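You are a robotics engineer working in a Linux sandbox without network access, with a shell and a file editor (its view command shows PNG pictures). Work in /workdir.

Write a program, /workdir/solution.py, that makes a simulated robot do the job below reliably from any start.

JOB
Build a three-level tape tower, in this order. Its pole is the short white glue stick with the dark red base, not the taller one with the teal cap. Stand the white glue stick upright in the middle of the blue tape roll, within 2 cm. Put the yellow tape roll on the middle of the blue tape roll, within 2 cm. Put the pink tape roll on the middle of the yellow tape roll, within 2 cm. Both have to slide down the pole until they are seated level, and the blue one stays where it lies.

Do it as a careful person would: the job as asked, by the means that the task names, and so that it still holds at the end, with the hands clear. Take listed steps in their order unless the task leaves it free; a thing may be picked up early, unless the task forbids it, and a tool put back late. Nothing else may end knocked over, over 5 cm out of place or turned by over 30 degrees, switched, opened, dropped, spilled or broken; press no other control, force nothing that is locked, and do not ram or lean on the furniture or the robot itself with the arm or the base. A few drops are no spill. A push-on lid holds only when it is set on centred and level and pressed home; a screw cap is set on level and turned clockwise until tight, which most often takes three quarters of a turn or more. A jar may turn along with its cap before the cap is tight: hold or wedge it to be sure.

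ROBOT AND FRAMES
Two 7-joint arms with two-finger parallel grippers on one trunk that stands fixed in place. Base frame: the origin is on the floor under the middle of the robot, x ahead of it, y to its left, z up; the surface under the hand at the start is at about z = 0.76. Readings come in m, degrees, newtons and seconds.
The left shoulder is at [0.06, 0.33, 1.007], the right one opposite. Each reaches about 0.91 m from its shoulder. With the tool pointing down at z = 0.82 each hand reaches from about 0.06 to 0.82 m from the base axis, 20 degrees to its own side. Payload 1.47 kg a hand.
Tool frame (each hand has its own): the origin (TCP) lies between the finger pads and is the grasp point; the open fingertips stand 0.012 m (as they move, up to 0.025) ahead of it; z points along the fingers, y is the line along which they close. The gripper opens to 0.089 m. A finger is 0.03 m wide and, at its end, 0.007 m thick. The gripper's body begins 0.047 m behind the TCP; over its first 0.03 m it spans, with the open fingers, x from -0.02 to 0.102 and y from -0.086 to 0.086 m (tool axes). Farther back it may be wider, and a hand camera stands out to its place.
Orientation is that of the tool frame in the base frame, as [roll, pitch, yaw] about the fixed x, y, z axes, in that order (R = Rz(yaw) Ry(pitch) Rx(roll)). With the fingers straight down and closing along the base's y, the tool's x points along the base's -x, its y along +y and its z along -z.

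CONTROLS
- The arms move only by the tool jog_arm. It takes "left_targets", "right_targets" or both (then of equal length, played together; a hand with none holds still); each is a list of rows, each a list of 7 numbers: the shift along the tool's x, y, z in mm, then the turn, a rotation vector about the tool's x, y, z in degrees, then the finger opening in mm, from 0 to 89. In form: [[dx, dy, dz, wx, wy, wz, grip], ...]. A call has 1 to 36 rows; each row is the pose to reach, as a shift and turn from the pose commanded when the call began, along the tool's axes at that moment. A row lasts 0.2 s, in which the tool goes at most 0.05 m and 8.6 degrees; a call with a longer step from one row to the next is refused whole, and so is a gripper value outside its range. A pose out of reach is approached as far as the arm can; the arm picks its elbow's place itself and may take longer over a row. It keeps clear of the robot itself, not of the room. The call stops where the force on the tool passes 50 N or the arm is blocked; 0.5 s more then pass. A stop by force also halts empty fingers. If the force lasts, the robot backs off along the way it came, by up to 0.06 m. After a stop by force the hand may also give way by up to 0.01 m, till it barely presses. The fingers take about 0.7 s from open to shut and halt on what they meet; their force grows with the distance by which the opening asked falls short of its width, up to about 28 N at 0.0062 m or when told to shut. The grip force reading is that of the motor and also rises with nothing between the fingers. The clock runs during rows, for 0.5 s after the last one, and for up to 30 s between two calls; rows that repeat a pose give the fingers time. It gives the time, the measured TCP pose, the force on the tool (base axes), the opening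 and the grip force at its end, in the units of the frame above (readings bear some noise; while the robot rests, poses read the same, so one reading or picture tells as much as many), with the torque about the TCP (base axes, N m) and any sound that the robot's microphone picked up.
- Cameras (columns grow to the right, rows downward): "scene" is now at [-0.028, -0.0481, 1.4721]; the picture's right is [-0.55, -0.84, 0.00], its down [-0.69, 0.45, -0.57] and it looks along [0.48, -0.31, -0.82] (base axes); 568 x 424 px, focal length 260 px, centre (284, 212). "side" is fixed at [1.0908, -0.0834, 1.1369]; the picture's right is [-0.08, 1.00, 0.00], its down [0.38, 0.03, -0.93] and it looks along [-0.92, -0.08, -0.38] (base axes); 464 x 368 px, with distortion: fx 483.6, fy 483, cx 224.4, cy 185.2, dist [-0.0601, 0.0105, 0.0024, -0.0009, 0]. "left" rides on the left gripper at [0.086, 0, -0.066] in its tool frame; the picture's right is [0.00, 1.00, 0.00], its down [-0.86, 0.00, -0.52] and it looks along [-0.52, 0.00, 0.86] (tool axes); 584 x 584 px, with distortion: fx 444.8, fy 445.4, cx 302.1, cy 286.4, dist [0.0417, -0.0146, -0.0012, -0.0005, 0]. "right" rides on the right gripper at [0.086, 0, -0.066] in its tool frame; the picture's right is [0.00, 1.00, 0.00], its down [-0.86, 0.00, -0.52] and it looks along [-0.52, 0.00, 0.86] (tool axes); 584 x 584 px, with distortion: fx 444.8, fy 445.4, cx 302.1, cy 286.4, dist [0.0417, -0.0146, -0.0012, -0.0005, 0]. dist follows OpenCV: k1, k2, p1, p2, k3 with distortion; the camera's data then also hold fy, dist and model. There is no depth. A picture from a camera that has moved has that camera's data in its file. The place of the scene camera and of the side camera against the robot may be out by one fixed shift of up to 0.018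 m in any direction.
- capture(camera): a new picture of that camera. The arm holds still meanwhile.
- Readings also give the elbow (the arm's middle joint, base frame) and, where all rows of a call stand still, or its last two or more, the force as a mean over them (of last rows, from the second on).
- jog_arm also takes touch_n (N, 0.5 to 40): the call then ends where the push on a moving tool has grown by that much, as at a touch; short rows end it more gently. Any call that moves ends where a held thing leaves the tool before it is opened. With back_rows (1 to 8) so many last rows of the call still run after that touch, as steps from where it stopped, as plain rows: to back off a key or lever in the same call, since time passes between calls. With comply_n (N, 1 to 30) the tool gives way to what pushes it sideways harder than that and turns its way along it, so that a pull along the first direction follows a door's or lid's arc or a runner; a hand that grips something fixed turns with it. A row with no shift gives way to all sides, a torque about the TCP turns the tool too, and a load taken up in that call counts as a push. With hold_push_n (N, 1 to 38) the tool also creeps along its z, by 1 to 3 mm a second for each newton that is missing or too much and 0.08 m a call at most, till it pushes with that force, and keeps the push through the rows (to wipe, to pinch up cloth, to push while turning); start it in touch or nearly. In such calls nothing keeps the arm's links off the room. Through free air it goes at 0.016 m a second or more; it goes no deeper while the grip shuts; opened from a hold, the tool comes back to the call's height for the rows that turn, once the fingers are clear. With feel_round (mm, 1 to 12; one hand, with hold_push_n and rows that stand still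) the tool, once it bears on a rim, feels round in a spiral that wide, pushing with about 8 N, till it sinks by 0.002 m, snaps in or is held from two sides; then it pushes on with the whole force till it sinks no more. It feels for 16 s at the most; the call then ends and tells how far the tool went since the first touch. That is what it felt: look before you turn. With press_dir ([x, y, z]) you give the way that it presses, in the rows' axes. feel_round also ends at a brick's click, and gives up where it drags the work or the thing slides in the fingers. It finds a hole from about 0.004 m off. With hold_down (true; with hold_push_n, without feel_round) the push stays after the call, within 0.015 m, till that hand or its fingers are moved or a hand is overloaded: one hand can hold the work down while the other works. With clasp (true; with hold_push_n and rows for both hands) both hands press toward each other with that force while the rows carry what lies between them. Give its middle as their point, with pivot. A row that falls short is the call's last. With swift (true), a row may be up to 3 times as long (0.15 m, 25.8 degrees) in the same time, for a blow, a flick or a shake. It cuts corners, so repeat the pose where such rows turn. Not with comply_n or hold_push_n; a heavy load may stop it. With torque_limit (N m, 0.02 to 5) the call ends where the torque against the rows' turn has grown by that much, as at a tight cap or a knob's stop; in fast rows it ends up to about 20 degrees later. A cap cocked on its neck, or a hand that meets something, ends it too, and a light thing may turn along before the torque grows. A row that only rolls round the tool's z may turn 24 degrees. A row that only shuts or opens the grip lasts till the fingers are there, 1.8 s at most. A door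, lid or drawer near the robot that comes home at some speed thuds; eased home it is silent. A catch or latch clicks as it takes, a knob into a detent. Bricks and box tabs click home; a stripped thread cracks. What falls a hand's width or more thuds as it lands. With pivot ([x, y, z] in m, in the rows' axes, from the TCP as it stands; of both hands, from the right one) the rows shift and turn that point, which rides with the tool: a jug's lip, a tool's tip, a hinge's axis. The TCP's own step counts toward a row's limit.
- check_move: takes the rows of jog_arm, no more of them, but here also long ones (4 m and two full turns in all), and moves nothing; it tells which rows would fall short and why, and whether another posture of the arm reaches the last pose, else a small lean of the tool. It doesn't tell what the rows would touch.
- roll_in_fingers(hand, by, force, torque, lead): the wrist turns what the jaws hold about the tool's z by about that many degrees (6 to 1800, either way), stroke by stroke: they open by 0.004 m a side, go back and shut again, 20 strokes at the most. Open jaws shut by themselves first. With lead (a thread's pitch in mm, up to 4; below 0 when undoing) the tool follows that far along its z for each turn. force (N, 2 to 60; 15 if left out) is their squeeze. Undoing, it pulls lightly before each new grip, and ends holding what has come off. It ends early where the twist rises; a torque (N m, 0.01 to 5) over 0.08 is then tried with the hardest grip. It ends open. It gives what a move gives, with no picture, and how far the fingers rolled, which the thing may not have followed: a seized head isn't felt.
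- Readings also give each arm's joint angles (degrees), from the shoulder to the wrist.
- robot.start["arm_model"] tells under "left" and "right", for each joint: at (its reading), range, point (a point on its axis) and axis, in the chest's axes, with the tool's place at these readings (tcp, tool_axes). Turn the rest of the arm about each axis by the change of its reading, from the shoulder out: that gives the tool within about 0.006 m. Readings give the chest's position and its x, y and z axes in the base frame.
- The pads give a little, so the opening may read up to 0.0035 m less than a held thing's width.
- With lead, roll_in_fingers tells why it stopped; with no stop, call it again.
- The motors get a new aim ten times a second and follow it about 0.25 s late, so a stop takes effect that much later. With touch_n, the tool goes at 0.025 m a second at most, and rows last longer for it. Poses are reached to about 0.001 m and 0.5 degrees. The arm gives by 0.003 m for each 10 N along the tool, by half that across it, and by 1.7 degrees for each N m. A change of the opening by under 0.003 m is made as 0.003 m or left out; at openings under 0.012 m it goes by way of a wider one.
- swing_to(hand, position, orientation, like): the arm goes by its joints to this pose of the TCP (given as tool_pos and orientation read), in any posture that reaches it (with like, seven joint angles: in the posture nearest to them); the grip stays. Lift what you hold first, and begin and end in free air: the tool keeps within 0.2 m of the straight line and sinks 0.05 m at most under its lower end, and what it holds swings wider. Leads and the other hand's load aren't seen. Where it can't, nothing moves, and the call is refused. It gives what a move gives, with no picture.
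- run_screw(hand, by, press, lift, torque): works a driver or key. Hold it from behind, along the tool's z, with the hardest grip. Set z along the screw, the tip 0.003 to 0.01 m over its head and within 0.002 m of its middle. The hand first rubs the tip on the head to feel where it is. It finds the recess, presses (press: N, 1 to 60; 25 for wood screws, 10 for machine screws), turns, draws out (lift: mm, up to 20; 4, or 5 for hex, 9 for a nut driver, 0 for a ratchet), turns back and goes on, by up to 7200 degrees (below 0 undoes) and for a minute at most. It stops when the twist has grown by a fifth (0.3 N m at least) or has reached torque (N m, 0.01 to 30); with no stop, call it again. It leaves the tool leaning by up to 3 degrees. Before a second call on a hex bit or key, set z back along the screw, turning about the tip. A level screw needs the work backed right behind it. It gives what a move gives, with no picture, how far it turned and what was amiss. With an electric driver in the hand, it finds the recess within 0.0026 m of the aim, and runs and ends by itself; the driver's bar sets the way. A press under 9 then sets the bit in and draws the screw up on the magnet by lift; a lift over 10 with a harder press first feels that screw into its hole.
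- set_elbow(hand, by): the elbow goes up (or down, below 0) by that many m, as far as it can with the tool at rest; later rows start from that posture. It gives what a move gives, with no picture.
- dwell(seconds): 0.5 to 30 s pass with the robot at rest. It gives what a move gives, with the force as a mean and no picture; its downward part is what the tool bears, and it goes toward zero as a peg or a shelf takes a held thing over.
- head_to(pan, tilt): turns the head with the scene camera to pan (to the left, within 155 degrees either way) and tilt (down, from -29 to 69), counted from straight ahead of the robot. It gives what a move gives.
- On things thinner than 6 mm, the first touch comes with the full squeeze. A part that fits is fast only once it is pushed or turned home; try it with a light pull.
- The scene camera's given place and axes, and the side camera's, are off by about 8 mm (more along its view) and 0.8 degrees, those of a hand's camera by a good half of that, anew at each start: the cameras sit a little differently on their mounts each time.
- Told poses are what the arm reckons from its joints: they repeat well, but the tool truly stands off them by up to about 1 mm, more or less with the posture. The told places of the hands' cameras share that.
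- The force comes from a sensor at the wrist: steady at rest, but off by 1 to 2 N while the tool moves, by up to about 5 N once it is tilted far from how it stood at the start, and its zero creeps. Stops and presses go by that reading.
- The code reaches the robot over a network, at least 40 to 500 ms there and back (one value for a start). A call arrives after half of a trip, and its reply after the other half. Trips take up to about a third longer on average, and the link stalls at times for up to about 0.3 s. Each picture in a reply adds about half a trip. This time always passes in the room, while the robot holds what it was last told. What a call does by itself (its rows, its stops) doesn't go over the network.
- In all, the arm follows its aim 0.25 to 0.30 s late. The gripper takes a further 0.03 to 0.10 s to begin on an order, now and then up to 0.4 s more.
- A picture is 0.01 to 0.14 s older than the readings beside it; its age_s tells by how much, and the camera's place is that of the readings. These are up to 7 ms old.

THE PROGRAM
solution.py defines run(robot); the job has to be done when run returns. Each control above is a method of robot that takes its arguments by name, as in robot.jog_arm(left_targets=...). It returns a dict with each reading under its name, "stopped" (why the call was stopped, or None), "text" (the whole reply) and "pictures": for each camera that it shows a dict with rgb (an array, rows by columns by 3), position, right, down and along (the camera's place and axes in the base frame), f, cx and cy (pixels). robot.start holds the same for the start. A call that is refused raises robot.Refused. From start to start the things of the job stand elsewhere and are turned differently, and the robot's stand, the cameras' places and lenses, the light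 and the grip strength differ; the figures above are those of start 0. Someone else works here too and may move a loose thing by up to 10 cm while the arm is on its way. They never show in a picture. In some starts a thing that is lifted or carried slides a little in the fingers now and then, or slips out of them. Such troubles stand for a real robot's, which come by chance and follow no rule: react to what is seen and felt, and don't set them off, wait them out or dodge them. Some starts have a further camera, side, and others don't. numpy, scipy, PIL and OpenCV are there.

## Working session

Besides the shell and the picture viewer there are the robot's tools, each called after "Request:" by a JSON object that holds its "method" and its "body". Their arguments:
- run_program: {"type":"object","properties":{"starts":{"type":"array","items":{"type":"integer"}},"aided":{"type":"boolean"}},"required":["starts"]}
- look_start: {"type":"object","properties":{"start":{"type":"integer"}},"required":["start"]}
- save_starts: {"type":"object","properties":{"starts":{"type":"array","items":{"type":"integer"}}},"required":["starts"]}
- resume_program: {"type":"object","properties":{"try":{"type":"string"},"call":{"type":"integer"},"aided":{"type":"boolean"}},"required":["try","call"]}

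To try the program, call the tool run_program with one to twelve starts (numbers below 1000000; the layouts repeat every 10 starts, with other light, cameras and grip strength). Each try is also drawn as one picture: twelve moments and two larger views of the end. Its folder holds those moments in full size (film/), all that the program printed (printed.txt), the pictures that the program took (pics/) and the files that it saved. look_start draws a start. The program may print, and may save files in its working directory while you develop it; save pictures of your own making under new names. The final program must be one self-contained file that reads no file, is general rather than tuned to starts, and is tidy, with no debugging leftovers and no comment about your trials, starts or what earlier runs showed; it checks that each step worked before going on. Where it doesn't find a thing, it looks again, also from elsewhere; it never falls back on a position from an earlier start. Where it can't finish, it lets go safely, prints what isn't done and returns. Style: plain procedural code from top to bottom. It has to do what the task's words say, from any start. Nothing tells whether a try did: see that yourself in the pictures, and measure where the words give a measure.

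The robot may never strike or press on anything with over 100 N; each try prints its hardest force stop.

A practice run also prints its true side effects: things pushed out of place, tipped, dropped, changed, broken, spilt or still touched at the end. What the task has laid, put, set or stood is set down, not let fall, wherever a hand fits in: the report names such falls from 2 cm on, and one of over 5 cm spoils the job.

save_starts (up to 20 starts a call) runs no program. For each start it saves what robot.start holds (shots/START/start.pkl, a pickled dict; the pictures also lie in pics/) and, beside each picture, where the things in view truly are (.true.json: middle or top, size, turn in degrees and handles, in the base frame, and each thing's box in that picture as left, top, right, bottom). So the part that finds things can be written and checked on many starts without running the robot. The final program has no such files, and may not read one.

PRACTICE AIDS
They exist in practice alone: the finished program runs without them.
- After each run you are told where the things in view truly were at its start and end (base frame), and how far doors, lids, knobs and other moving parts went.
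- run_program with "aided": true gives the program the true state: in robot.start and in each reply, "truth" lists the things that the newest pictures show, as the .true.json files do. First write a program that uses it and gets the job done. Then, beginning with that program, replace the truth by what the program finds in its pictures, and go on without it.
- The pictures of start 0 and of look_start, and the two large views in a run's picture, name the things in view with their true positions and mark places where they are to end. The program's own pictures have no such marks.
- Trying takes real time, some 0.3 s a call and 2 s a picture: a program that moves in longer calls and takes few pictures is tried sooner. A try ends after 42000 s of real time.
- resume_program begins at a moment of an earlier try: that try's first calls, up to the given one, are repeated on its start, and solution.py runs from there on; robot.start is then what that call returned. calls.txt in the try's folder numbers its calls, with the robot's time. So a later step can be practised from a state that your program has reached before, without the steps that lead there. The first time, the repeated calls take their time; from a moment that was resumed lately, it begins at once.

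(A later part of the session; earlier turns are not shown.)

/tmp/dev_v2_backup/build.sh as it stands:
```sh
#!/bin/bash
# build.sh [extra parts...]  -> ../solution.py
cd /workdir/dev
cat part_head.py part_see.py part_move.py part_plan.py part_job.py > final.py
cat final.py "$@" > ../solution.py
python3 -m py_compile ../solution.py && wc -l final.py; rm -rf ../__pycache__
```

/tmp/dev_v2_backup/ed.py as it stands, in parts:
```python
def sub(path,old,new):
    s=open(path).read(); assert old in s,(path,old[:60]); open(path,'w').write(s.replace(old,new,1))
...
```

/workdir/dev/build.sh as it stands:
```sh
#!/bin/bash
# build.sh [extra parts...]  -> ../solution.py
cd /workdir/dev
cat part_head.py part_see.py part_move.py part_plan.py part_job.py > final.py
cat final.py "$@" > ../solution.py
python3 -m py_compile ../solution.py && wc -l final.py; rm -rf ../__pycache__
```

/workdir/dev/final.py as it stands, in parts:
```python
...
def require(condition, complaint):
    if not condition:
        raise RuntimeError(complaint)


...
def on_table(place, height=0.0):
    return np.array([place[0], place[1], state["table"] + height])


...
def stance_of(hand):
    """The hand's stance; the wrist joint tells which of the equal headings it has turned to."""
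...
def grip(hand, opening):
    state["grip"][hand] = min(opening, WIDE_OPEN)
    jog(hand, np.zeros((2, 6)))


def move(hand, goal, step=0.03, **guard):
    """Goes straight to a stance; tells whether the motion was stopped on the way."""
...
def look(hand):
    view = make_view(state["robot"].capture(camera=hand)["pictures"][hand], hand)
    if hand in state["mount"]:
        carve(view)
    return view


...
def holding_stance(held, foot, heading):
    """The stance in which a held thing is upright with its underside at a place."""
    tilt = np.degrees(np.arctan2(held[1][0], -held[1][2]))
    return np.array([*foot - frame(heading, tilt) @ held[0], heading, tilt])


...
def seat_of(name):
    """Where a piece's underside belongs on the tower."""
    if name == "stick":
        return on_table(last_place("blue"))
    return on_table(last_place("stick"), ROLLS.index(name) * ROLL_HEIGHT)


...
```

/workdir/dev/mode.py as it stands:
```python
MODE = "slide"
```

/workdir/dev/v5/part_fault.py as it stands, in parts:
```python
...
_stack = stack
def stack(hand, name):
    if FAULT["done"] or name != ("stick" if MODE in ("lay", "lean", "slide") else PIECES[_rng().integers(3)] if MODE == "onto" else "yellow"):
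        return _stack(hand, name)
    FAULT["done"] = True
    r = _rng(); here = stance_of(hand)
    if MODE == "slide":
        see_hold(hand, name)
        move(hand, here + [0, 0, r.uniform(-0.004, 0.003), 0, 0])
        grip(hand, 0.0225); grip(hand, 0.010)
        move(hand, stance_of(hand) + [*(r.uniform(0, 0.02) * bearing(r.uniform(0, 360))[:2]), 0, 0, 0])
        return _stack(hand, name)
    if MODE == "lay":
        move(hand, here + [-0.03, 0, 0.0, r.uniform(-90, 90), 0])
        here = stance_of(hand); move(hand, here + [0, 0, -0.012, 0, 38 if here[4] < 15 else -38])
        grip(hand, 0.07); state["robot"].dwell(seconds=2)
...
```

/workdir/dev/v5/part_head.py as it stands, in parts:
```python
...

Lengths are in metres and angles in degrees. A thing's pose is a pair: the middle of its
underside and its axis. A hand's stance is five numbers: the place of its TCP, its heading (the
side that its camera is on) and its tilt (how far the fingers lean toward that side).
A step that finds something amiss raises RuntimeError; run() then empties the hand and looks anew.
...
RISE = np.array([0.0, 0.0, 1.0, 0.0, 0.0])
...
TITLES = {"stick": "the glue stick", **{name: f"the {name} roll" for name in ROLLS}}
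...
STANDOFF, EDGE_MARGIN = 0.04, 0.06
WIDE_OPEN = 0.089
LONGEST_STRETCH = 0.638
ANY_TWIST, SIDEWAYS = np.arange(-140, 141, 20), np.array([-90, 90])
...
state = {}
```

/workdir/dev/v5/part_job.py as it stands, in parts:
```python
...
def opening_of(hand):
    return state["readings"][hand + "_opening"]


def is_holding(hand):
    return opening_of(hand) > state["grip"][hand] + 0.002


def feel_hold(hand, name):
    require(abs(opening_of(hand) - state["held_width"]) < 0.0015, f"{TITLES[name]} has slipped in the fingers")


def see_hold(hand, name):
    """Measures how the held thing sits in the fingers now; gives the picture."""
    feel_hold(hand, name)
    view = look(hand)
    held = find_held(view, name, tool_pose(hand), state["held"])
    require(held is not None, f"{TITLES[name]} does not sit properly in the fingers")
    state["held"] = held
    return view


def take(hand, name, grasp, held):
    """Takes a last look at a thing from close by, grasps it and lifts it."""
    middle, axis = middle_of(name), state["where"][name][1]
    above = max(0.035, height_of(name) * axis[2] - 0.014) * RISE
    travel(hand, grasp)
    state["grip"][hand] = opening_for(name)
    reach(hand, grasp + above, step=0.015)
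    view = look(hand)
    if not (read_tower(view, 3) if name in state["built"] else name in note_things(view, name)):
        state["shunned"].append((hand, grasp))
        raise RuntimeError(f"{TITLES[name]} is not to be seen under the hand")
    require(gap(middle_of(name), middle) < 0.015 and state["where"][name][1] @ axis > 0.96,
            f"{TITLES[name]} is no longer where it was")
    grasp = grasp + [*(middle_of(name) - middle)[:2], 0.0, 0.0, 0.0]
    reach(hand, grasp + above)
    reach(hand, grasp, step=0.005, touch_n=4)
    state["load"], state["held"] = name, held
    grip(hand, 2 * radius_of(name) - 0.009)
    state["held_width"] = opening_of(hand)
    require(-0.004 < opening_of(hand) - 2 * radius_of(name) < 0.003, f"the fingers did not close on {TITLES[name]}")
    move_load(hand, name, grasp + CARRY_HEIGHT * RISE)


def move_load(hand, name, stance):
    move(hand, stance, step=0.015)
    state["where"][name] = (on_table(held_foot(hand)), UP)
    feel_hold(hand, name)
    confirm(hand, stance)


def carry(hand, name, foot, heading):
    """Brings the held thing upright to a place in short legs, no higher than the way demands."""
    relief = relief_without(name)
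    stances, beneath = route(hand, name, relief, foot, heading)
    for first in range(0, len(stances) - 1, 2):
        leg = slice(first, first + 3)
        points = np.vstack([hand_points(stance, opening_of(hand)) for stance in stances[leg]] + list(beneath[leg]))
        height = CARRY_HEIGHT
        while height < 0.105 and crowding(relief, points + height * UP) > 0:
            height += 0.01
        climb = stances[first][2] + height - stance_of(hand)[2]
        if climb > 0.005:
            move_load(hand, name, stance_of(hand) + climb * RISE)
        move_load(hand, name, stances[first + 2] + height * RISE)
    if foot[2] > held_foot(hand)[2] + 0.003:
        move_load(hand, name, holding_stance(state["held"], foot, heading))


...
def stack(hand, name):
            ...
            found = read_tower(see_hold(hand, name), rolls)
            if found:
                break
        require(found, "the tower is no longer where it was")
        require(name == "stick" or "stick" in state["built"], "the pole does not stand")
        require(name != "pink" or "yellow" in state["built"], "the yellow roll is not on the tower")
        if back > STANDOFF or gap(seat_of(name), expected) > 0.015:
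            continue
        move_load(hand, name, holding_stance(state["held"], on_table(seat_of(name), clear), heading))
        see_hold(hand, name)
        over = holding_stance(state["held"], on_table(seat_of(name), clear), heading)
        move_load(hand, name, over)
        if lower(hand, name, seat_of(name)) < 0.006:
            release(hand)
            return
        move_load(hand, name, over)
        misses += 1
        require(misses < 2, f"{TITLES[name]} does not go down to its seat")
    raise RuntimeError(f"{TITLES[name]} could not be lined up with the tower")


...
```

```bash
cd /workdir/dev && python3 - <<'E'
from ed import sub
J='part_job.py'
sub(J,'''    require(abs(opening_of(hand) - state["held_width"]) < 0.0015, f"{TITLES[name]} has slipped in the fingers")
''','''    firm = state["readings"][hand + "_grasp_force"] > LEAST_GRIP
    unchanged = abs(opening_of(hand) / state["held_width"] - 1) < 0.035
    require(firm and unchanged, f"{TITLES[name]} has slipped in the fingers")
''')
sub(J,'''def see_hold(hand, name):
    """Measures how the held thing sits in the fingers now; gives the picture."""
    feel_hold(hand, name)
    view = look(hand)
''','''def see_hold(hand, name, longest_slide=0.015):
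    """Measures how the held thing sits in the fingers now; gives the picture."""
    view = look(hand)
''')
sub(J,'''    state["held"] = held
    return view
''','''    slide, state["held"] = np.linalg.norm(held[0] - state["held"][0]), held
    require(slide < longest_slide, f"{TITLES[name]} has slid in the fingers")
    return view
''')
sub(J,'''def carry(hand, name, foot, heading):
''','''def climb(hand, name, level):
    """Lifts the held thing straight up, if the hand is below a level."""
    if stance_of(hand)[2] < level - 0.005:
        move_load(hand, name, stance_of(hand) + (level - stance_of(hand)[2]) * RISE)


def carry(hand, name, foot, heading):
''')
sub(J,'''        climb = stances[first][2] + height - stance_of(hand)[2]
        if climb > 0.005:
            move_load(hand, name, stance_of(hand) + climb * RISE)
''','''        climb(hand, name, stances[first][2] + height)
''')
sub(J,'''        move_load(hand, name, holding_stance(state["held"], on_table(seat_of(name), clear), heading))
        see_hold(hand, name)
''','''        over = holding_stance(state["held"], on_table(seat_of(name), clear), heading)
        climb(hand, name, over[2])
        move_load(hand, name, over)
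        see_hold(hand, name)
''')
sub(J,'''    state["held_width"] = opening_of(hand)
    see_hold(hand, name)
    if held_foot''','''    state["held_width"] = opening_of(hand)
    see_hold(hand, name, np.inf)
    if held_foot''')
sub('part_head.py','WIDE_OPEN = 0.089\n','WIDE_OPEN, LEAST_GRIP = 0.089, 4.0\n')
sub('part_head.py','Lengths are in metres and angles in degrees. A thing\'s pose is a pair: the middle of its\nunderside and its axis. A hand\'s stance is five numbers: the place of its TCP, its heading (the\nside that its camera is on) and its tilt (how far the fingers lean toward that side).',
 'Lengths are in metres, angles in degrees and forces in newtons. A thing\'s pose is a pair: the middle\nof its underside and its axis. A hand\'s stance is five numbers: the place of its TCP, its heading (the\nside that its camera is on) and its tilt (how far the fingers lean toward that side).')
# practice fault: the stick slides to the table at the standoff, unnoticed by the finger opening
sub('part_fault.py','if MODE in ("lay", "lean", "slide")','if MODE in ("lay", "lean", "slide", "late")')
sub('part_fault.py','''    if MODE == "slide":
''','''    if MODE == "late":
        global carry
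        real_carry = carry
        def sly(hand, name, foot, heading):
            global carry
            carry = real_carry
            real_carry(hand, name, foot, heading)
            move(hand, stance_of(hand) - 0.004 * RISE)
            grip(hand, 0.0222); grip(hand, 0.010); state["held_width"] = opening_of(hand)
            if not is_holding(hand): raise RuntimeError("made-up drop")
        carry = sly
        return _stack(hand, name)
    if MODE == "slide":
''')
E
sed -n '/^def feel_hold/,/^def take/p;/^def stack/,/^def set_aside/p' part_job.py; echo 'MODE = "late"' > mode.py && ./build.sh part_dev.py part_fault.py mode.py
```

```text
def feel_hold(hand, name):
    firm = state["readings"][hand + "_grasp_force"] > LEAST_GRIP
    unchanged = abs(opening_of(hand) / state["held_width"] - 1) < 0.035
    require(firm and unchanged, f"{TITLES[name]} has slipped in the fingers")


def see_hold(hand, name, longest_slide=0.015):
    """Measures how the held thing sits in the fingers now; gives the picture."""
    view = look(hand)
    held = find_held(view, name, tool_pose(hand), state["held"])
    require(held is not None, f"{TITLES[name]} does not sit properly in the fingers")
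    slide, state["held"] = np.linalg.norm(held[0] - state["held"][0]), held
    require(slide < longest_slide, f"{TITLES[name]} has slid in the fingers")
    return view


def take(hand, name, grasp, held):
def stack(hand, name):
    """Lines the held piece up with the tower by sight, and sets it on its seat."""
    see_hold(hand, name)
    misses = 0
    for _ in range(5):
        rolls = len(set(state["built"]) - {"stick"})
        clear = (rolls * ROLL_HEIGHT if name == "stick" else STICK_HEIGHT) + 0.015
        expected = seat_of(name)
        cost, heading = best_heading(hand, name, state["held"], stance_of(hand), expected, relief_without(name))
        require(np.isfinite(cost), f"the tower is out of reach with this hold on {TITLES[name]}")
        for back, higher in ((STANDOFF, 0.0), (0.11, 0.0), (0.08, 0.08)):
            carry(hand, name, on_table(expected - back * bearing(heading), clear + higher), heading)
            found = read_tower(see_hold(hand, name), rolls)
            if found:
                break
        require(found, "the tower is no longer where it was")
        require(name == "stick" or "stick" in state["built"], "the pole does not stand")
        require(name != "pink" or "yellow" in state["built"], "the yellow roll is not on the tower")
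        if back > STANDOFF or gap(seat_of(name), expected) > 0.015:
            continue
        over = holding_stance(state["held"], on_table(seat_of(name), clear), heading)
        climb(hand, name, over[2])
        move_load(hand, name, over)
        see_hold(hand, name)
        over = holding_stance(state["held"], on_table(seat_of(name), clear), heading)
        move_load(hand, name, over)
        if lower(hand, name, seat_of(name)) < 0.006:
            release(hand)
            return
        move_load(hand, name, over)
        misses += 1
        require(misses < 2, f"{TITLES[name]} does not go down to its seat")
    raise RuntimeError(f"{TITLES[name]} could not be lined up with the tower")


def set_aside(hand, name, spots, twists=ANY_TWIST):
1118 final.py
```

Request:
{"method": "run_program", "body": {"starts": [151,152,156,158], "aided": true}}

```text
start 151: the program ran to its end; ended at 218 s after 132 calls; force stops 0; side effects: none; picture: runs/025_start151/film.png
truly, at the start (base frame, m): empty glue stick middle [0.756, -0.033, 0.797], turned -68.0 degrees; white craft table top [0.95, 0.3, 0.76], turned -90.0 degrees; yellow washi tape middle [0.559, 0.258, 0.767], turned -112.0 degrees; blue washi tape middle [0.617, -0.078, 0.767], turned -90.0 degrees; pink washi tape middle [0.518, -0.038, 0.767], turned 125.0 degrees; teal ink pad lid middle [0.807, -0.331, 0.773], turned -85.0 degrees; coral ink pad lid middle [0.812, -0.232, 0.773], turned -97.0 degrees; teal ink pad middle [0.807, -0.331, 0.767], turned -85.0 degrees; coral ink pad middle [0.812, -0.232, 0.767], turned -97.0 degrees; ink blending tool middle [0.82, -0.15, 0.797], turned -90.0 degrees; black ink pad lid middle [0.816, -0.435, 0.773], turned -74.0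 degrees; black ink pad middle [0.816, -0.435, 0.767], turned -74.0 degrees; amen stamp middle [0.888, -0.312, 0.771], turned -99.0 degrees; green washi tape middle [0.67, 0.34, 0.767], turned -90.0 degrees; heart stamp middle [0.938, -0.272, 0.771], turned -76.0 degrees; paste spatula middle [0.891, -0.072, 0.769], turned 6.0 degrees
truly, at the end (base frame, m): empty glue stick middle [0.617, -0.077, 0.797], turned -60.0 degrees; white craft table top [0.95, 0.3, 0.76], turned -90.0 degrees; yellow washi tape middle [0.619, -0.077, 0.782], turned -141.0 degrees; blue washi tape middle [0.617, -0.078, 0.767], turned -90.0 degrees; pink washi tape middle [0.618, -0.077, 0.797], turned 117.0 degrees; green washi tape middle [0.67, 0.34, 0.767], turned -90.0 degrees
79.2 Setback: the glue stick has slid in the fingers
218.4 The tower stands.

start 152: the program ran to its end; ended at 297 s after 163 calls; force stops 0; side effects: none; picture: runs/025_start152/film.png
truly, at the start (base frame, m): empty glue stick middle [0.575, 0.0, 0.797], turned 17.0 degrees; white craft table top [0.9, 0.25, 0.76], turned -90.0 degrees; yellow washi tape middle [0.68, 0.194, 0.767], turned 91.0 degrees; blue washi tape middle [0.491, 0.173, 0.767], turned -90.0 degrees; pink washi tape middle [0.496, -0.029, 0.767], turned -177.0 degrees; green washi tape middle [0.62, 0.335, 0.767], turned -90.0 degrees; heart print wing cutout middle [0.75, 0.481, 0.761], its own corners [[0.735, 0.502, 0.76], [0.726, 0.47, 0.761], [0.763, 0.447, 0.765], [0.777, 0.507, 0.76]], 100% lying open; small lace butterfly middle [0.765, 0.49, 0.762], its own corners [[0.741, 0.51, 0.761], [0.741, 0.469, 0.762], [0.786, 0.461, 0.763], [0.791, 0.514, 0.761]], 100% lying open; seven-leaf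 sprig cutout middle [0.759, 0.508, 0.762], its own corners [[0.732, 0.526, 0.763], [0.741, 0.499, 0.762], [0.777, 0.491, 0.762], [0.786, 0.513, 0.762]], 100% lying open; jar lid middle [0.835, 0.373, 0.809], turned -78.0 degrees; long rose cutout middle [0.784, 0.498, 0.761], its own corners [[0.743, 0.526, 0.761], [0.771, 0.481, 0.761], [0.83, 0.476, 0.761], [0.766, 0.531, 0.761]], 100% lying open; texture paste jar middle [0.835, 0.373, 0.786], turned -78.0 degrees; thin-veined lace butterfly middle [0.793, 0.502, 0.762], its own corners [[0.773, 0.522, 0.763], [0.773, 0.486, 0.763], [0.813, 0.473, 0.762], [0.804, 0.535, 0.762]], 100% lying open; spotted lace butterfly middle [0.796, 0.502, 0.763], its own corners [[0.774, 0.522, 0.763], [0.774, 0.482, 0.763], [0.815, 0.464, 0.763], [0.815, 0.54, 0.763]], 100% lying open; ink blending tool middle [0.77, -0.2, 0.797], turned -90.0 degrees; narrow heart print cutout middle [0.802, 0.5, 0.76], its own corners [[0.778, 0.521, 0.76], [0.791, 0.473, 0.76], [0.805, 0.473, 0.76], [0.841, 0.512, 0.76]], 100% lying open
truly, at the end (base frame, m): empty glue stick middle [0.491, 0.173, 0.797], turned -10.0 degrees; white craft table top [0.9, 0.25, 0.76], turned -90.0 degrees; yellow washi tape middle [0.49, 0.173, 0.782], turned -37.0 degrees; blue washi tape middle [0.491, 0.173, 0.767], turned -90.0 degrees; pink washi tape middle [0.492, 0.174, 0.797], turned -37.0 degrees; green washi tape middle [0.62, 0.335, 0.767], turned -90.0 degrees; heart print wing cutout middle [0.75, 0.481, 0.761], its own corners [[0.735, 0.502, 0.76], [0.726, 0.47, 0.761], [0.763, 0.447, 0.765], [0.777, 0.507, 0.76]], 100% lying open; teal ink pad lid middle [0.757, -0.381, 0.773], turned -85.0 degrees; black ink pad lid middle [0.766, -0.485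, 0.773], turned -74.0 degrees; seven-leaf sprig cutout middle [0.759, 0.508, 0.762], its own corners [[0.732, 0.526, 0.763], [0.741, 0.499, 0.762], [0.777, 0.491, 0.762], [0.786, 0.513, 0.762]], 100% lying open; small lace butterfly middle [0.765, 0.49, 0.762], its own corners [[0.741, 0.51, 0.761], [0.741, 0.469, 0.762], [0.786, 0.461, 0.763], [0.791, 0.514, 0.761]], 100% lying open
89.0 Setback: made-up drop
104.3 Setback: the glue stick is no longer where it was
297.0 The tower stands.

start 156: the program ran to its end; ended at 354 s after 178 calls; force stops 0; side effects: none; picture: runs/025_start156/film.png
truly, at the start (base frame, m): empty glue stick middle [0.683, 0.156, 0.797], turned -119.0 degrees; white craft table top [0.85, 0.35, 0.76], turned -90.0 degrees; yellow washi tape middle [0.614, 0.336, 0.767], turned -16.0 degrees; blue washi tape middle [0.418, 0.124, 0.767], turned -90.0 degrees; pink washi tape middle [0.592, -0.092, 0.767], turned 33.0 degrees; ink blending tool middle [0.72, -0.1, 0.797], turned -90.0 degrees; coral ink pad lid middle [0.712, -0.182, 0.773], turned -97.0 degrees; green washi tape middle [0.57, 0.223, 0.767], turned -90.0 degrees; coral ink pad middle [0.712, -0.182, 0.767], turned -97.0 degrees; paste spatula middle [0.792, -0.022, 0.769], turned 6.0 degrees; teal ink pad lid middle [0.707, -0.281, 0.773], turned -85.0 degrees; teal ink pad middle [0.707, -0.281, 0.767], turned -85.0 degrees; amen stamp middle [0.788, -0.262, 0.771], turned -99.0 degrees
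truly, at the end (base frame, m): empty glue stick middle [0.417, 0.123, 0.797], turned -36.0 degrees; white craft table top [0.85, 0.35, 0.76], turned -90.0 degrees; yellow washi tape middle [0.417, 0.123, 0.782], turned -166.0 degrees; blue washi tape middle [0.418, 0.124, 0.767], turned -90.0 degrees; pink washi tape middle [0.417, 0.124, 0.797], turned 161.0 degrees; green washi tape middle [0.57, 0.223, 0.767], turned -90.0 degrees; black ink pad lid middle [0.716, -0.385, 0.773], turned -74.0 degrees; heart print wing cutout middle [0.7, 0.581, 0.761], its own corners [[0.685, 0.602, 0.76], [0.676, 0.57, 0.761], [0.713, 0.547, 0.765], [0.727, 0.607, 0.76]], 100% lying open; small lace butterfly middle [0.715, 0.59, 0.762], its own corners [[0.691, 0.61, 0.761], [0.691, 0.569, 0.762], [0.736, 0.561, 0.763], [0.741, 0.614, 0.761]], 100% lying open; seven-leaf sprig cutout middle [0.709, 0.608, 0.762], its own corners [[0.682, 0.626, 0.763], [0.691, 0.599, 0.762], [0.727, 0.591, 0.762], [0.736, 0.613, 0.762]], 100% lying open; teal ink pad lid middle [0.707, -0.281, 0.773], turned -85.0 degrees; jar lid middle [0.785, 0.473, 0.809], turned -78.0 degrees; spotted lace butterfly middle [0.746, 0.602, 0.763], its own corners [[0.724, 0.622, 0.763], [0.724, 0.582, 0.763], [0.765, 0.564, 0.763], [0.765, 0.64, 0.763]], 100% lying open; texture paste jar middle [0.785, 0.473, 0.786], turned -78.0 degrees
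92.4 Setback: made-up drop
354.1 The tower stands.

start 158: the program ran to its end; ended at 203 s after 131 calls; force stops 0; side effects: none; picture: runs/025_start158/film.png
truly, at the start (base frame, m): empty glue stick middle [0.646, -0.218, 0.797], turned -131.0 degrees; white craft table top [0.9, 0.3, 0.76], turned -90.0 degrees; yellow washi tape middle [0.472, 0.18, 0.767], turned 149.0 degrees; blue washi tape middle [0.712, 0.008, 0.767], turned -90.0 degrees; pink washi tape middle [0.493, 0.038, 0.767], turned -26.0 degrees; green washi tape middle [0.62, 0.152, 0.767], turned -90.0 degrees
truly, at the end (base frame, m): empty glue stick middle [0.712, 0.008, 0.797], turned -113.0 degrees; white craft table top [0.9, 0.3, 0.76], turned -90.0 degrees; yellow washi tape middle [0.713, 0.008, 0.782], turned 142.0 degrees; blue washi tape middle [0.712, 0.008, 0.767], turned -90.0 degrees; pink washi tape middle [0.711, 0.008, 0.797], turned -18.0 degrees; black ink pad lid middle [0.766, -0.435, 0.773], turned -74.0 degrees; heart print wing cutout middle [0.75, 0.531, 0.761], its own corners [[0.735, 0.552, 0.76], [0.726, 0.52, 0.761], [0.763, 0.497, 0.765], [0.777, 0.557, 0.76]], 100% lying open; teal ink pad lid middle [0.757, -0.331, 0.773], turned -85.0 degrees; seven-leaf sprig cutout middle [0.759, 0.558, 0.762], its own corners [[0.732, 0.576, 0.763], [0.741, 0.549, 0.762], [0.777, 0.541, 0.762], [0.786, 0.563, 0.762]], 100% lying open; small lace butterfly middle [0.765, 0.54, 0.762], its own corners [[0.741, 0.56, 0.761], [0.741, 0.519, 0.762], [0.786, 0.511, 0.763], [0.791, 0.564, 0.761]], 100% lying open; green washi tape middle [0.62, 0.152, 0.767], turned -90.0 degrees
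77.9 Setback: the glue stick has slid in the fingers
202.9 The tower stands.
```

```bash
cd /workdir/dev && ./build.sh && mkdir -p v6 && cp part_*.py final.py v6/ && cd /workdir && md5sum solution.py && echo "long lines: $(awk 'length>120' solution.py | wc -l)" && echo "leftovers: $(grep -c -E 'open\(|pickle|truth|imwrite|DEV|FAULT|made-up' solution.py)" && head -8 solution.py
```

```text
1118 final.py
ec88d106e311d1d280e51a2b37e0e136  solution.py
long lines: 0
leftovers: 0
"""Builds a tape tower: the glue stick into the blue roll, then the yellow and the pink roll over it.

Lengths are in metres, angles in degrees and forces in newtons. A thing's pose is a pair: the middle
of its underside and its axis. A hand's stance is five numbers: the place of its TCP, its heading (the
side that its camera is on) and its tilt (how far the fingers lean toward that side).
A step that finds something amiss raises RuntimeError; run() then empties the hand and looks anew.
"""
import cv2
```

Request:
{"method": "run_program", "body": {"starts": [3010,3121,3232,3343,3454,3565,3676,3787,3898,3909]}}

```text
start 3010: the program ran to its end; ended at 186 s after 100 calls; force stops 0; side effects: none; picture: runs/026_start3010/film.png
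truly, at the start (base frame, m): empty glue stick middle [0.588, -0.257, 0.797], turned 156.0 degrees; yellow washi tape middle [0.519, -0.156, 0.767], turned -119.0 degrees; blue washi tape middle [0.628, -0.16, 0.767], turned -90.0 degrees; pink washi tape middle [0.436, -0.076, 0.767], turned 11.0 degrees; green washi tape middle [0.57, 0.075, 0.767], turned -90.0 degrees; black ink pad lid middle [0.716, -0.435, 0.773], turned -74.0 degrees; black ink pad middle [0.716, -0.435, 0.767], turned -74.0 degrees; teal ink pad lid middle [0.707, -0.331, 0.773], turned -85.0 degrees; teal ink pad middle [0.707, -0.331, 0.767], turned -85.0 degrees; coral ink pad lid middle [0.712, -0.232, 0.773], turned -97.0 degrees; coral ink pad middle [0.712, -0.232, 0.767], turned -97.0 degrees; leaf stamp middle [0.808, -0.472, 0.771], turned -10.0 degrees; ink blending tool middle [0.72, -0.15, 0.797], turned -90.0 degrees; amen stamp middle [0.788, -0.312, 0.771], turned -99.0 degrees; paste spatula middle [0.792, -0.072, 0.769], turned 6.0 degrees; rainbow binder page middle [0.855, 0.121, 0.761], its own corners [[0.75, 0.194, 0.761], [0.75, 0.048, 0.761], [0.96, 0.048, 0.761], [0.96, 0.194, 0.761]], 100% lying open
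truly, at the end (base frame, m): empty glue stick middle [0.628, -0.16, 0.797], turned -175.0 degrees; white craft table top [0.85, 0.3, 0.76], turned -90.0 degrees; yellow washi tape middle [0.628, -0.16, 0.782], turned -122.0 degrees; blue washi tape middle [0.628, -0.16, 0.767], turned -90.0 degrees; pink washi tape middle [0.627, -0.16, 0.797], turned -6.0 degrees; black ink pad lid middle [0.716, -0.435, 0.773], turned -74.0 degrees; heart print wing cutout middle [0.7, 0.531, 0.761], its own corners [[0.685, 0.552, 0.76], [0.676, 0.52, 0.761], [0.713, 0.497, 0.765], [0.727, 0.557, 0.76]], 100% lying open; black ink pad middle [0.716, -0.435, 0.767], turned -74.0 degrees; teal ink pad lid middle [0.707, -0.331, 0.773], turned -85.0 degrees; seven-leaf sprig cutout middle [0.709, 0.558, 0.762], its own corners [[0.682, 0.576, 0.763], [0.691, 0.55, 0.762], [0.727, 0.541, 0.762], [0.736, 0.563, 0.762]], 100% lying open; small lace butterfly middle [0.715, 0.54, 0.762], its own corners [[0.691, 0.56, 0.761], [0.691, 0.52, 0.762], [0.736, 0.511, 0.763], [0.741, 0.565, 0.761]], 100% lying open; teal ink pad middle [0.707, -0.331, 0.767], turned -85.0 degrees; long rose cutout middle [0.734, 0.548, 0.761], its own corners [[0.693, 0.576, 0.761], [0.721, 0.531, 0.761], [0.78, 0.526, 0.761], [0.716, 0.581, 0.761]], 100% lying open; spotted lace butterfly middle [0.746, 0.552, 0.763], its own corners [[0.724, 0.572, 0.763], [0.724, 0.532, 0.763], [0.765, 0.514, 0.763], [0.765, 0.59, 0.763]], 100% lying open; jar lid middle [0.785, 0.423, 0.809], turned -78.0 degrees; texture paste jar middle [0.785, 0.423, 0.786], turned -78.0 degrees
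The tower stands.

start 3121: the program ran to its end; ended at 226 s after 116 calls; force stops 0; side effects: none; picture: runs/026_start3121/film.png
truly, at the start (base frame, m): empty glue stick middle [0.756, -0.033, 0.797], turned -68.0 degrees; white craft table top [0.95, 0.3, 0.76], turned -90.0 degrees; yellow washi tape middle [0.559, 0.258, 0.767], turned -112.0 degrees; blue washi tape middle [0.617, -0.078, 0.767], turned -90.0 degrees; pink washi tape middle [0.518, -0.038, 0.767], turned 125.0 degrees; coral ink pad lid middle [0.812, -0.232, 0.773], turned -97.0 degrees; green washi tape middle [0.67, 0.34, 0.767], turned -90.0 degrees; ink blending tool middle [0.82, -0.15, 0.797], turned -90.0 degrees; coral ink pad middle [0.812, -0.232, 0.767], turned -97.0 degrees; teal ink pad lid middle [0.807, -0.331, 0.773], turned -85.0 degrees; teal ink pad middle [0.807, -0.331, 0.767], turned -85.0 degrees; black ink pad lid middle [0.816, -0.435, 0.773], turned -74.0 degrees; amen stamp middle [0.888, -0.312, 0.771], turned -99.0 degrees; paste spatula middle [0.891, -0.072, 0.769], turned 6.0 degrees; black ink pad middle [0.816, -0.435, 0.767], turned -74.0 degrees; heart stamp middle [0.938, -0.272, 0.771], turned -76.0 degrees
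truly, at the end (base frame, m): empty glue stick middle [0.616, -0.078, 0.797], turned -67.0 degrees; white craft table top [0.95, 0.3, 0.76], turned -90.0 degrees; yellow washi tape middle [0.617, -0.078, 0.782], turned -140.0 degrees; blue washi tape middle [0.617, -0.079, 0.767], turned -90.0 degrees; pink washi tape middle [0.616, -0.078, 0.797], turned 117.0 degrees; green washi tape middle [0.67, 0.34, 0.767], turned -90.0 degrees
The tower stands.

start 3232: the program ran to its end; ended at 234 s after 105 calls; force stops 0; side effects: none; picture: runs/026_start3232/film.png
truly, at the start (base frame, m): empty glue stick middle [0.575, 0.0, 0.797], turned 17.0 degrees; white craft table top [0.9, 0.25, 0.76], turned -90.0 degrees; yellow washi tape middle [0.68, 0.194, 0.767], turned 91.0 degrees; blue washi tape middle [0.491, 0.173, 0.767], turned -90.0 degrees; pink washi tape middle [0.496, -0.029, 0.767], turned -177.0 degrees; green washi tape middle [0.62, 0.335, 0.767], turned -90.0 degrees; ink blending tool middle [0.77, -0.2, 0.797], turned -90.0 degrees; coral ink pad lid middle [0.762, -0.282, 0.773], turned -97.0 degrees; coral ink pad middle [0.762, -0.282, 0.767], turned -97.0 degrees
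truly, at the end (base frame, m): empty glue stick middle [0.491, 0.172, 0.797], turned 166.0 degrees; white craft table top [0.9, 0.25, 0.76], turned -90.0 degrees; yellow washi tape middle [0.49, 0.171, 0.782], turned -35.0 degrees; blue washi tape middle [0.491, 0.173, 0.767], turned -90.0 degrees; pink washi tape middle [0.491, 0.173, 0.797], turned -36.0 degrees; green washi tape middle [0.62, 0.335, 0.767], turned -90.0 degrees; heart print wing cutout middle [0.75, 0.481, 0.761], its own corners [[0.735, 0.502, 0.76], [0.726, 0.47, 0.761], [0.763, 0.447, 0.765], [0.777, 0.507, 0.76]], 100% lying open; teal ink pad lid middle [0.757, -0.381, 0.773], turned -85.0 degrees; black ink pad lid middle [0.766, -0.485, 0.773], turned -74.0 degrees; seven-leaf sprig cutout middle [0.759, 0.508, 0.762], its own corners [[0.732, 0.526, 0.763], [0.741, 0.499, 0.762], [0.777, 0.491, 0.762], [0.786, 0.513, 0.762]], 100% lying open; small lace butterfly middle [0.765, 0.49, 0.762], its own corners [[0.741, 0.51, 0.761], [0.741, 0.469, 0.762], [0.786, 0.461, 0.763], [0.791, 0.514, 0.761]], 100% lying open
The tower stands.

start 3343: the program ran to its end; ended at 176 s after 108 calls; force stops 0; side effects: none; picture: runs/026_start3343/film.png
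truly, at the start (base frame, m): empty glue stick middle [0.722, 0.013, 0.797], turned 82.0 degrees; white craft table top [0.85, 0.3, 0.76], turned -90.0 degrees; yellow washi tape middle [0.659, 0.199, 0.767], turned -13.0 degrees; blue washi tape middle [0.681, 0.098, 0.767], turned -90.0 degrees; pink washi tape middle [0.472, -0.087, 0.767], turned 173.0 degrees; green washi tape middle [0.483, 0.22, 0.767], turned -90.0 degrees; ink blending tool middle [0.72, -0.15, 0.797], turned -90.0 degrees; coral ink pad lid middle [0.712, -0.232, 0.773], turned -97.0 degrees; coral ink pad middle [0.712, -0.232, 0.767], turned -97.0 degrees; paste spatula middle [0.792, -0.072, 0.769], turned 6.0 degrees; teal ink pad lid middle [0.707, -0.331, 0.773], turned -85.0 degrees; jar lid middle [0.785, 0.423, 0.809], turned -78.0 degrees; teal ink pad middle [0.707, -0.331, 0.767], turned -85.0 degrees; texture paste jar middle [0.785, 0.423, 0.786], turned -78.0 degrees; leaf stencil middle [0.84, 0.271, 0.761], its own corners [[0.76, 0.344, 0.761], [0.767, 0.191, 0.762], [0.919, 0.198, 0.762], [0.912, 0.351, 0.762]], 100% lying open; heart print wing cutout middle [0.7, 0.531, 0.761], its own corners [[0.685, 0.552, 0.76], [0.676, 0.52, 0.761], [0.713, 0.497, 0.765], [0.727, 0.557, 0.76]], 100% lying open
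truly, at the end (base frame, m): empty glue stick middle [0.682, 0.097, 0.797], turned 87.0 degrees; white craft table top [0.85, 0.3, 0.76], turned -90.0 degrees; yellow washi tape middle [0.683, 0.096, 0.782], turned -41.0 degrees; blue washi tape middle [0.681, 0.098, 0.767], turned -90.0 degrees; pink washi tape middle [0.682, 0.097, 0.797], turned -142.0 degrees; green washi tape middle [0.483, 0.22, 0.767], turned -90.0 degrees; black ink pad lid middle [0.716, -0.435, 0.773], turned -74.0 degrees; heart print wing cutout middle [0.7, 0.531, 0.761], its own corners [[0.685, 0.552, 0.76], [0.676, 0.52, 0.761], [0.713, 0.497, 0.765], [0.727, 0.557, 0.76]], 100% lying open; black ink pad middle [0.716, -0.435, 0.767], turned -74.0 degrees; seven-leaf sprig cutout middle [0.709, 0.558, 0.762], its own corners [[0.682, 0.576, 0.763], [0.691, 0.55, 0.762], [0.727, 0.541, 0.762], [0.736, 0.563, 0.762]], 100% lying open; teal ink pad lid middle [0.707, -0.331, 0.773], turned -85.0 degrees; small lace butterfly middle [0.715, 0.54, 0.762], its own corners [[0.691, 0.56, 0.761], [0.691, 0.52, 0.762], [0.736, 0.511, 0.763], [0.741, 0.565, 0.761]], 100% lying open; teal ink pad middle [0.707, -0.331, 0.767], turned -85.0 degrees; spotted lace butterfly middle [0.746, 0.552, 0.763], its own corners [[0.724, 0.572, 0.763], [0.724, 0.532, 0.763], [0.765, 0.514, 0.763], [0.765, 0.59, 0.763]], 100% lying open; jar lid middle [0.785, 0.423, 0.809], turned -78.0 degrees; texture paste jar middle [0.785, 0.423, 0.786], turned -78.0 degrees
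The tower stands.

start 3454: the program ran to its end; ended at 174 s after 102 calls; force stops 0; side effects: none; picture: runs/026_start3454/film.png
truly, at the start (base frame, m): empty glue stick middle [0.67, -0.096, 0.797], turned -57.0 degrees; white craft table top [0.9, 0.3, 0.76], turned -90.0 degrees; yellow washi tape middle [0.536, -0.009, 0.767], turned -45.0 degrees; blue washi tape middle [0.504, -0.127, 0.767], turned -90.0 degrees; pink washi tape middle [0.462, 0.04, 0.767], turned 12.0 degrees; green washi tape middle [0.62, 0.174, 0.767], turned -90.0 degrees; teal ink pad lid middle [0.757, -0.331, 0.773], turned -85.0 degrees; teal ink pad middle [0.757, -0.331, 0.767], turned -85.0 degrees; coral ink pad lid middle [0.762, -0.232, 0.773], turned -97.0 degrees; coral ink pad middle [0.762, -0.232, 0.767], turned -97.0 degrees; black ink pad lid middle [0.766, -0.435, 0.773], turned -74.0 degrees; black ink pad middle [0.766, -0.435, 0.767], turned -74.0 degrees; ink blending tool middle [0.77, -0.15, 0.797], turned -90.0 degrees; amen stamp middle [0.838, -0.312, 0.771], turned -99.0 degrees
truly, at the end (base frame, m): empty glue stick middle [0.505, -0.128, 0.797], turned 66.0 degrees; white craft table top [0.9, 0.3, 0.76], turned -90.0 degrees; yellow washi tape middle [0.505, -0.129, 0.782], turned -174.0 degrees; blue washi tape middle [0.504, -0.127, 0.767], turned -90.0 degrees; pink washi tape middle [0.505, -0.127, 0.797], turned -126.0 degrees; green washi tape middle [0.62, 0.174, 0.767], turned -90.0 degrees; heart print wing cutout middle [0.75, 0.531, 0.761], its own corners [[0.735, 0.552, 0.76], [0.726, 0.52, 0.761], [0.763, 0.497, 0.765], [0.777, 0.557, 0.76]], 100% lying open; black ink pad lid middle [0.766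, -0.435, 0.773], turned -74.0 degrees; black ink pad middle [0.766, -0.435, 0.767], turned -74.0 degrees; teal ink pad lid middle [0.757, -0.331, 0.773], turned -85.0 degrees; seven-leaf sprig cutout middle [0.759, 0.558, 0.762], its own corners [[0.732, 0.576, 0.763], [0.741, 0.549, 0.762], [0.777, 0.541, 0.762], [0.786, 0.563, 0.762]], 100% lying open; small lace butterfly middle [0.765, 0.54, 0.762], its own corners [[0.741, 0.56, 0.761], [0.741, 0.519, 0.762], [0.786, 0.511, 0.763], [0.791, 0.564, 0.761]], 100% lying open; teal ink pad middle [0.757, -0.331, 0.767], turned -85.0 degrees
The tower stands.

start 3565: the program ran to its end; ended at 192 s after 116 calls; force stops 0; side effects: none; picture: runs/026_start3565/film.png
truly, at the start (base frame, m): empty glue stick middle [0.735, 0.228, 0.797], turned 143.0 degrees; white craft table top [0.9, 0.35, 0.76], turned -90.0 degrees; yellow washi tape middle [0.69, 0.074, 0.767], turned 51.0 degrees; blue washi tape middle [0.596, -0.217, 0.767], turned -90.0 degrees; pink washi tape middle [0.526, -0.128, 0.767], turned -160.0 degrees; heart print wing cutout middle [0.75, 0.581, 0.761], its own corners [[0.735, 0.602, 0.76], [0.726, 0.57, 0.761], [0.763, 0.547, 0.765], [0.777, 0.607, 0.76]], 100% lying open; seven-leaf sprig cutout middle [0.759, 0.608, 0.762], its own corners [[0.732, 0.626, 0.763], [0.741, 0.599, 0.762], [0.777, 0.591, 0.762], [0.786, 0.613, 0.762]], 100% lying open; small lace butterfly middle [0.765, 0.59, 0.762], its own corners [[0.741, 0.61, 0.761], [0.741, 0.569, 0.762], [0.786, 0.561, 0.763], [0.791, 0.614, 0.761]], 100% lying open; long rose cutout middle [0.784, 0.598, 0.761], its own corners [[0.743, 0.626, 0.761], [0.771, 0.581, 0.761], [0.83, 0.576, 0.761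], [0.766, 0.631, 0.761]], 100% lying open; thin-veined lace butterfly middle [0.793, 0.602, 0.762], its own corners [[0.773, 0.622, 0.763], [0.773, 0.586, 0.763], [0.813, 0.573, 0.762], [0.804, 0.635, 0.762]], 100% lying open; spotted lace butterfly middle [0.796, 0.602, 0.763], its own corners [[0.774, 0.622, 0.763], [0.774, 0.582, 0.763], [0.815, 0.564, 0.763], [0.815, 0.64, 0.763]], 100% lying open; narrow heart print cutout middle [0.802, 0.6, 0.76], its own corners [[0.778, 0.621, 0.76], [0.791, 0.573, 0.76], [0.805, 0.573, 0.76], [0.841, 0.612, 0.76]], 100% lying open; long-winged lace butterfly middle [0.814, 0.613, 0.761], its own corners [[0.791, 0.63, 0.761], [0.796, 0.59, 0.762], [0.838, 0.59, 0.761], [0.829, 0.643, 0.762]], 100% lying open; kraft card middle [0.8, 0.76, 0.761], its own corners [[0.752, 0.801, 0.761], [0.747, 0.726, 0.761], [0.848, 0.718, 0.761], [0.854, 0.794, 0.761]], 100% lying open; jar lid middle [0.835, 0.473, 0.809], turned -78.0 degrees
truly, at the end (base frame, m): empty glue stick middle [0.596, -0.218, 0.797], turned 107.0 degrees; white craft table top [0.9, 0.35, 0.76], turned -90.0 degrees; yellow washi tape middle [0.597, -0.219, 0.782], turned -50.0 degrees; blue washi tape middle [0.596, -0.217, 0.767], turned -90.0 degrees; pink washi tape middle [0.597, -0.219, 0.797], turned 168.0 degrees; green washi tape middle [0.62, 0.185, 0.767], turned -90.0 degrees; black ink pad lid middle [0.766, -0.385, 0.773], turned -74.0 degrees; heart print wing cutout middle [0.75, 0.581, 0.761], its own corners [[0.735, 0.602, 0.76], [0.726, 0.57, 0.761], [0.763, 0.547, 0.765], [0.777, 0.607, 0.76]], 100% lying open; black ink pad middle [0.766, -0.385, 0.767], turned -74.0 degrees
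The tower stands.

start 3676: the program ran to its end; ended at 252 s after 143 calls; force stops 0; side effects: none; picture: runs/026_start3676/film.png
truly, at the start (base frame, m): empty glue stick middle [0.683, 0.156, 0.797], turned -119.0 degrees; white craft table top [0.85, 0.35, 0.76], turned -90.0 degrees; yellow washi tape middle [0.614, 0.336, 0.767], turned -16.0 degrees; blue washi tape middle [0.418, 0.124, 0.767], turned -90.0 degrees; pink washi tape middle [0.592, -0.092, 0.767], turned 33.0 degrees; green washi tape middle [0.57, 0.223, 0.767], turned -90.0 degrees; ink blending tool middle [0.72, -0.1, 0.797], turned -90.0 degrees; coral ink pad lid middle [0.712, -0.182, 0.773], turned -97.0 degrees; heart print wing cutout middle [0.7, 0.581, 0.761], its own corners [[0.685, 0.602, 0.76], [0.676, 0.57, 0.761], [0.713, 0.547, 0.765], [0.727, 0.607, 0.76]], 100% lying open; coral ink pad middle [0.712, -0.182, 0.767], turned -97.0 degrees; jar lid middle [0.785, 0.473, 0.809], turned -78.0 degrees; small lace butterfly middle [0.715, 0.59, 0.762], its own corners [[0.691, 0.61, 0.761], [0.691, 0.569, 0.762], [0.736, 0.561, 0.763], [0.741, 0.614, 0.761]], 100% lying open; texture paste jar middle [0.785, 0.473, 0.786], turned -78.0 degrees; paste spatula middle [0.792, -0.022, 0.769], turned 6.0 degrees; long rose cutout middle [0.734, 0.598, 0.761], its own corners [[0.693, 0.626, 0.761], [0.721, 0.581, 0.761], [0.78, 0.576, 0.761], [0.716, 0.631, 0.761]], 100% lying open; teal ink pad lid middle [0.707, -0.281, 0.773], turned -85.0 degrees
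truly, at the end (base frame, m): empty glue stick middle [0.418, 0.123, 0.797], turned -38.0 degrees; white craft table top [0.85, 0.35, 0.76], turned -90.0 degrees; yellow washi tape middle [0.418, 0.123, 0.782], turned -165.0 degrees; blue washi tape middle [0.418, 0.124, 0.767], turned -90.0 degrees; pink washi tape middle [0.419, 0.123, 0.797], turned 163.0 degrees; green washi tape middle [0.57, 0.223, 0.767], turned -90.0 degrees; black ink pad lid middle [0.716, -0.385, 0.773], turned -74.0 degrees; small lace butterfly middle [0.715, 0.59, 0.762], its own corners [[0.691, 0.61, 0.761], [0.691, 0.569, 0.762], [0.736, 0.561, 0.763], [0.741, 0.614, 0.761]], 100% lying open; teal ink pad lid middle [0.707, -0.281, 0.773], turned -85.0 degrees; jar lid middle [0.785, 0.473, 0.809], turned -78.0 degrees; spotted lace butterfly middle [0.746, 0.602, 0.763], its own corners [[0.724, 0.622, 0.763], [0.724, 0.582, 0.763], [0.765, 0.564, 0.763], [0.765, 0.64, 0.763]], 100% lying open; texture paste jar middle [0.785, 0.473, 0.786], turned -78.0 degrees
Setback: the glue stick has slipped in the fingers
The tower stands.

start 3787: the program ran to its end; ended at 181 s after 106 calls; force stops 0; side effects: none; picture: runs/026_start3787/film.png
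truly, at the start (base frame, m): empty glue stick middle [0.615, 0.185, 0.797], turned 132.0 degrees; white craft table top [0.85, 0.35, 0.76], turned -90.0 degrees; yellow washi tape middle [0.459, 0.317, 0.767], turned 169.0 degrees; blue washi tape middle [0.502, 0.169, 0.767], turned -90.0 degrees; pink washi tape middle [0.432, -0.014, 0.767], turned -131.0 degrees; green washi tape middle [0.538, 0.27, 0.767], turned -90.0 degrees; ink blending tool middle [0.72, -0.1, 0.797], turned -90.0 degrees; coral ink pad lid middle [0.712, -0.182, 0.773], turned -97.0 degrees; heart print wing cutout middle [0.7, 0.581, 0.761], its own corners [[0.685, 0.602, 0.76], [0.676, 0.57, 0.761], [0.713, 0.547, 0.765], [0.727, 0.607, 0.76]], 100% lying open; coral ink pad middle [0.712, -0.182, 0.767], turned -97.0 degrees; jar lid middle [0.785, 0.473, 0.809], turned -78.0 degrees; small lace butterfly middle [0.715, 0.59, 0.762], its own corners [[0.691, 0.61, 0.761], [0.691, 0.569, 0.762], [0.736, 0.561, 0.763], [0.741, 0.614, 0.761]], 100% lying open; seven-leaf sprig cutout middle [0.709, 0.608, 0.762], its own corners [[0.682, 0.626, 0.763], [0.691, 0.599, 0.762], [0.727, 0.591, 0.762], [0.736, 0.613, 0.762]], 100% lying open; paste spatula middle [0.792, -0.022, 0.769], turned 6.0 degrees; texture paste jar middle [0.785, 0.473, 0.786], turned -78.0 degrees; long rose cutout middle [0.734, 0.598, 0.761], its own corners [[0.693, 0.626, 0.761], [0.721, 0.581, 0.761], [0.78, 0.576, 0.761], [0.716, 0.631, 0.761]], 100% lying open
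truly, at the end (base frame, m): empty glue stick middle [0.504, 0.169, 0.797], turned 7.0 degrees; white craft table top [0.85, 0.35, 0.76], turned -90.0 degrees; yellow washi tape middle [0.504, 0.168, 0.782], turned 131.0 degrees; blue washi tape middle [0.502, 0.169, 0.767], turned -90.0 degrees; pink washi tape middle [0.503, 0.169, 0.797], turned -68.0 degrees; green washi tape middle [0.538, 0.27, 0.767], turned -90.0 degrees; black ink pad lid middle [0.716, -0.385, 0.773], turned -74.0 degrees; black ink pad middle [0.716, -0.385, 0.767], turned -74.0 degrees; small lace butterfly middle [0.715, 0.59, 0.762], its own corners [[0.691, 0.61, 0.761], [0.691, 0.569, 0.762], [0.736, 0.561, 0.763], [0.741, 0.614, 0.761]], 100% lying open; teal ink pad lid middle [0.707, -0.281, 0.773], turned -85.0 degrees; teal ink pad middle [0.707, -0.281, 0.767], turned -85.0 degrees; jar lid middle [0.785, 0.473, 0.809], turned -78.0 degrees; spotted lace butterfly middle [0.746, 0.602, 0.763], its own corners [[0.724, 0.622, 0.763], [0.724, 0.582, 0.763], [0.765, 0.564, 0.763], [0.765, 0.64, 0.763]], 100% lying open; texture paste jar middle [0.785, 0.473, 0.786], turned -78.0 degrees
The tower stands.

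start 3898: the program ran to its end; ended at 177 s after 110 calls; force stops 0; side effects: none; picture: runs/026_start3898/film.png
truly, at the start (base frame, m): empty glue stick middle [0.646, -0.218, 0.797], turned -131.0 degrees; white craft table top [0.9, 0.3, 0.76], turned -90.0 degrees; yellow washi tape middle [0.472, 0.18, 0.767], turned 149.0 degrees; blue washi tape middle [0.712, 0.008, 0.767], turned -90.0 degrees; pink washi tape middle [0.493, 0.038, 0.767], turned -26.0 degrees; ink blending tool middle [0.77, -0.15, 0.797], turned -90.0 degrees; green washi tape middle [0.62, 0.152, 0.767], turned -90.0 degrees; coral ink pad lid middle [0.762, -0.232, 0.773], turned -97.0 degrees; coral ink pad middle [0.762, -0.232, 0.767], turned -97.0 degrees; teal ink pad lid middle [0.757, -0.331, 0.773], turned -85.0 degrees; teal ink pad middle [0.757, -0.331, 0.767], turned -85.0 degrees; paste spatula middle [0.841, -0.072, 0.769], turned 6.0 degrees; black ink pad lid middle [0.766, -0.435, 0.773], turned -74.0 degrees; amen stamp middle [0.838, -0.312, 0.771], turned -99.0 degrees; black ink pad middle [0.766, -0.435, 0.767], turned -74.0 degrees
truly, at the end (base frame, m): empty glue stick middle [0.713, 0.008, 0.797], turned -114.0 degrees; white craft table top [0.9, 0.3, 0.76], turned -90.0 degrees; yellow washi tape middle [0.714, 0.008, 0.782], turned 142.0 degrees; blue washi tape middle [0.712, 0.008, 0.767], turned -90.0 degrees; pink washi tape middle [0.714, 0.009, 0.797], turned -19.0 degrees; heart print wing cutout middle [0.75, 0.531, 0.761], its own corners [[0.735, 0.552, 0.76], [0.726, 0.52, 0.761], [0.763, 0.497, 0.765], [0.777, 0.557, 0.76]], 100% lying open; black ink pad lid middle [0.766, -0.435, 0.773], turned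 -74.0 degrees; teal ink pad lid middle [0.757, -0.331, 0.773], turned -85.0 degrees; seven-leaf sprig cutout middle [0.759, 0.558, 0.762], its own corners [[0.732, 0.576, 0.763], [0.741, 0.549, 0.762], [0.777, 0.541, 0.762], [0.786, 0.563, 0.762]], 100% lying open; green washi tape middle [0.62, 0.152, 0.767], turned -90.0 degrees; teal ink pad middle [0.757, -0.331, 0.767], turned -85.0 degrees
The tower stands.

start 3909: the program ran to its end; ended at 186 s after 113 calls; force stops 0; side effects: none; picture: runs/026_start3909/film.png
truly, at the start (base frame, m): empty glue stick middle [0.782, 0.144, 0.797], turned 174.0 degrees; white craft table top [0.95, 0.3, 0.76], turned -90.0 degrees; yellow washi tape middle [0.555, 0.347, 0.767], turned -49.0 degrees; blue washi tape middle [0.712, 0.007, 0.767], turned -90.0 degrees; pink washi tape middle [0.631, -0.175, 0.767], turned -129.0 degrees; green washi tape middle [0.67, 0.286, 0.767], turned -90.0 degrees; ink blending tool middle [0.82, -0.15, 0.797], turned -90.0 degrees; coral ink pad lid middle [0.812, -0.232, 0.773], turned -97.0 degrees; coral ink pad middle [0.812, -0.232, 0.767], turned -97.0 degrees
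truly, at the end (base frame, m): empty glue stick middle [0.712, 0.006, 0.797], turned 142.0 degrees; white craft table top [0.95, 0.3, 0.76], turned -90.0 degrees; yellow washi tape middle [0.713, 0.006, 0.782], turned -77.0 degrees; blue washi tape middle [0.712, 0.007, 0.767], turned -90.0 degrees; pink washi tape middle [0.712, 0.006, 0.797], turned -116.0 degrees; green washi tape middle [0.67, 0.286, 0.767], turned -90.0 degrees
The tower stands.
```

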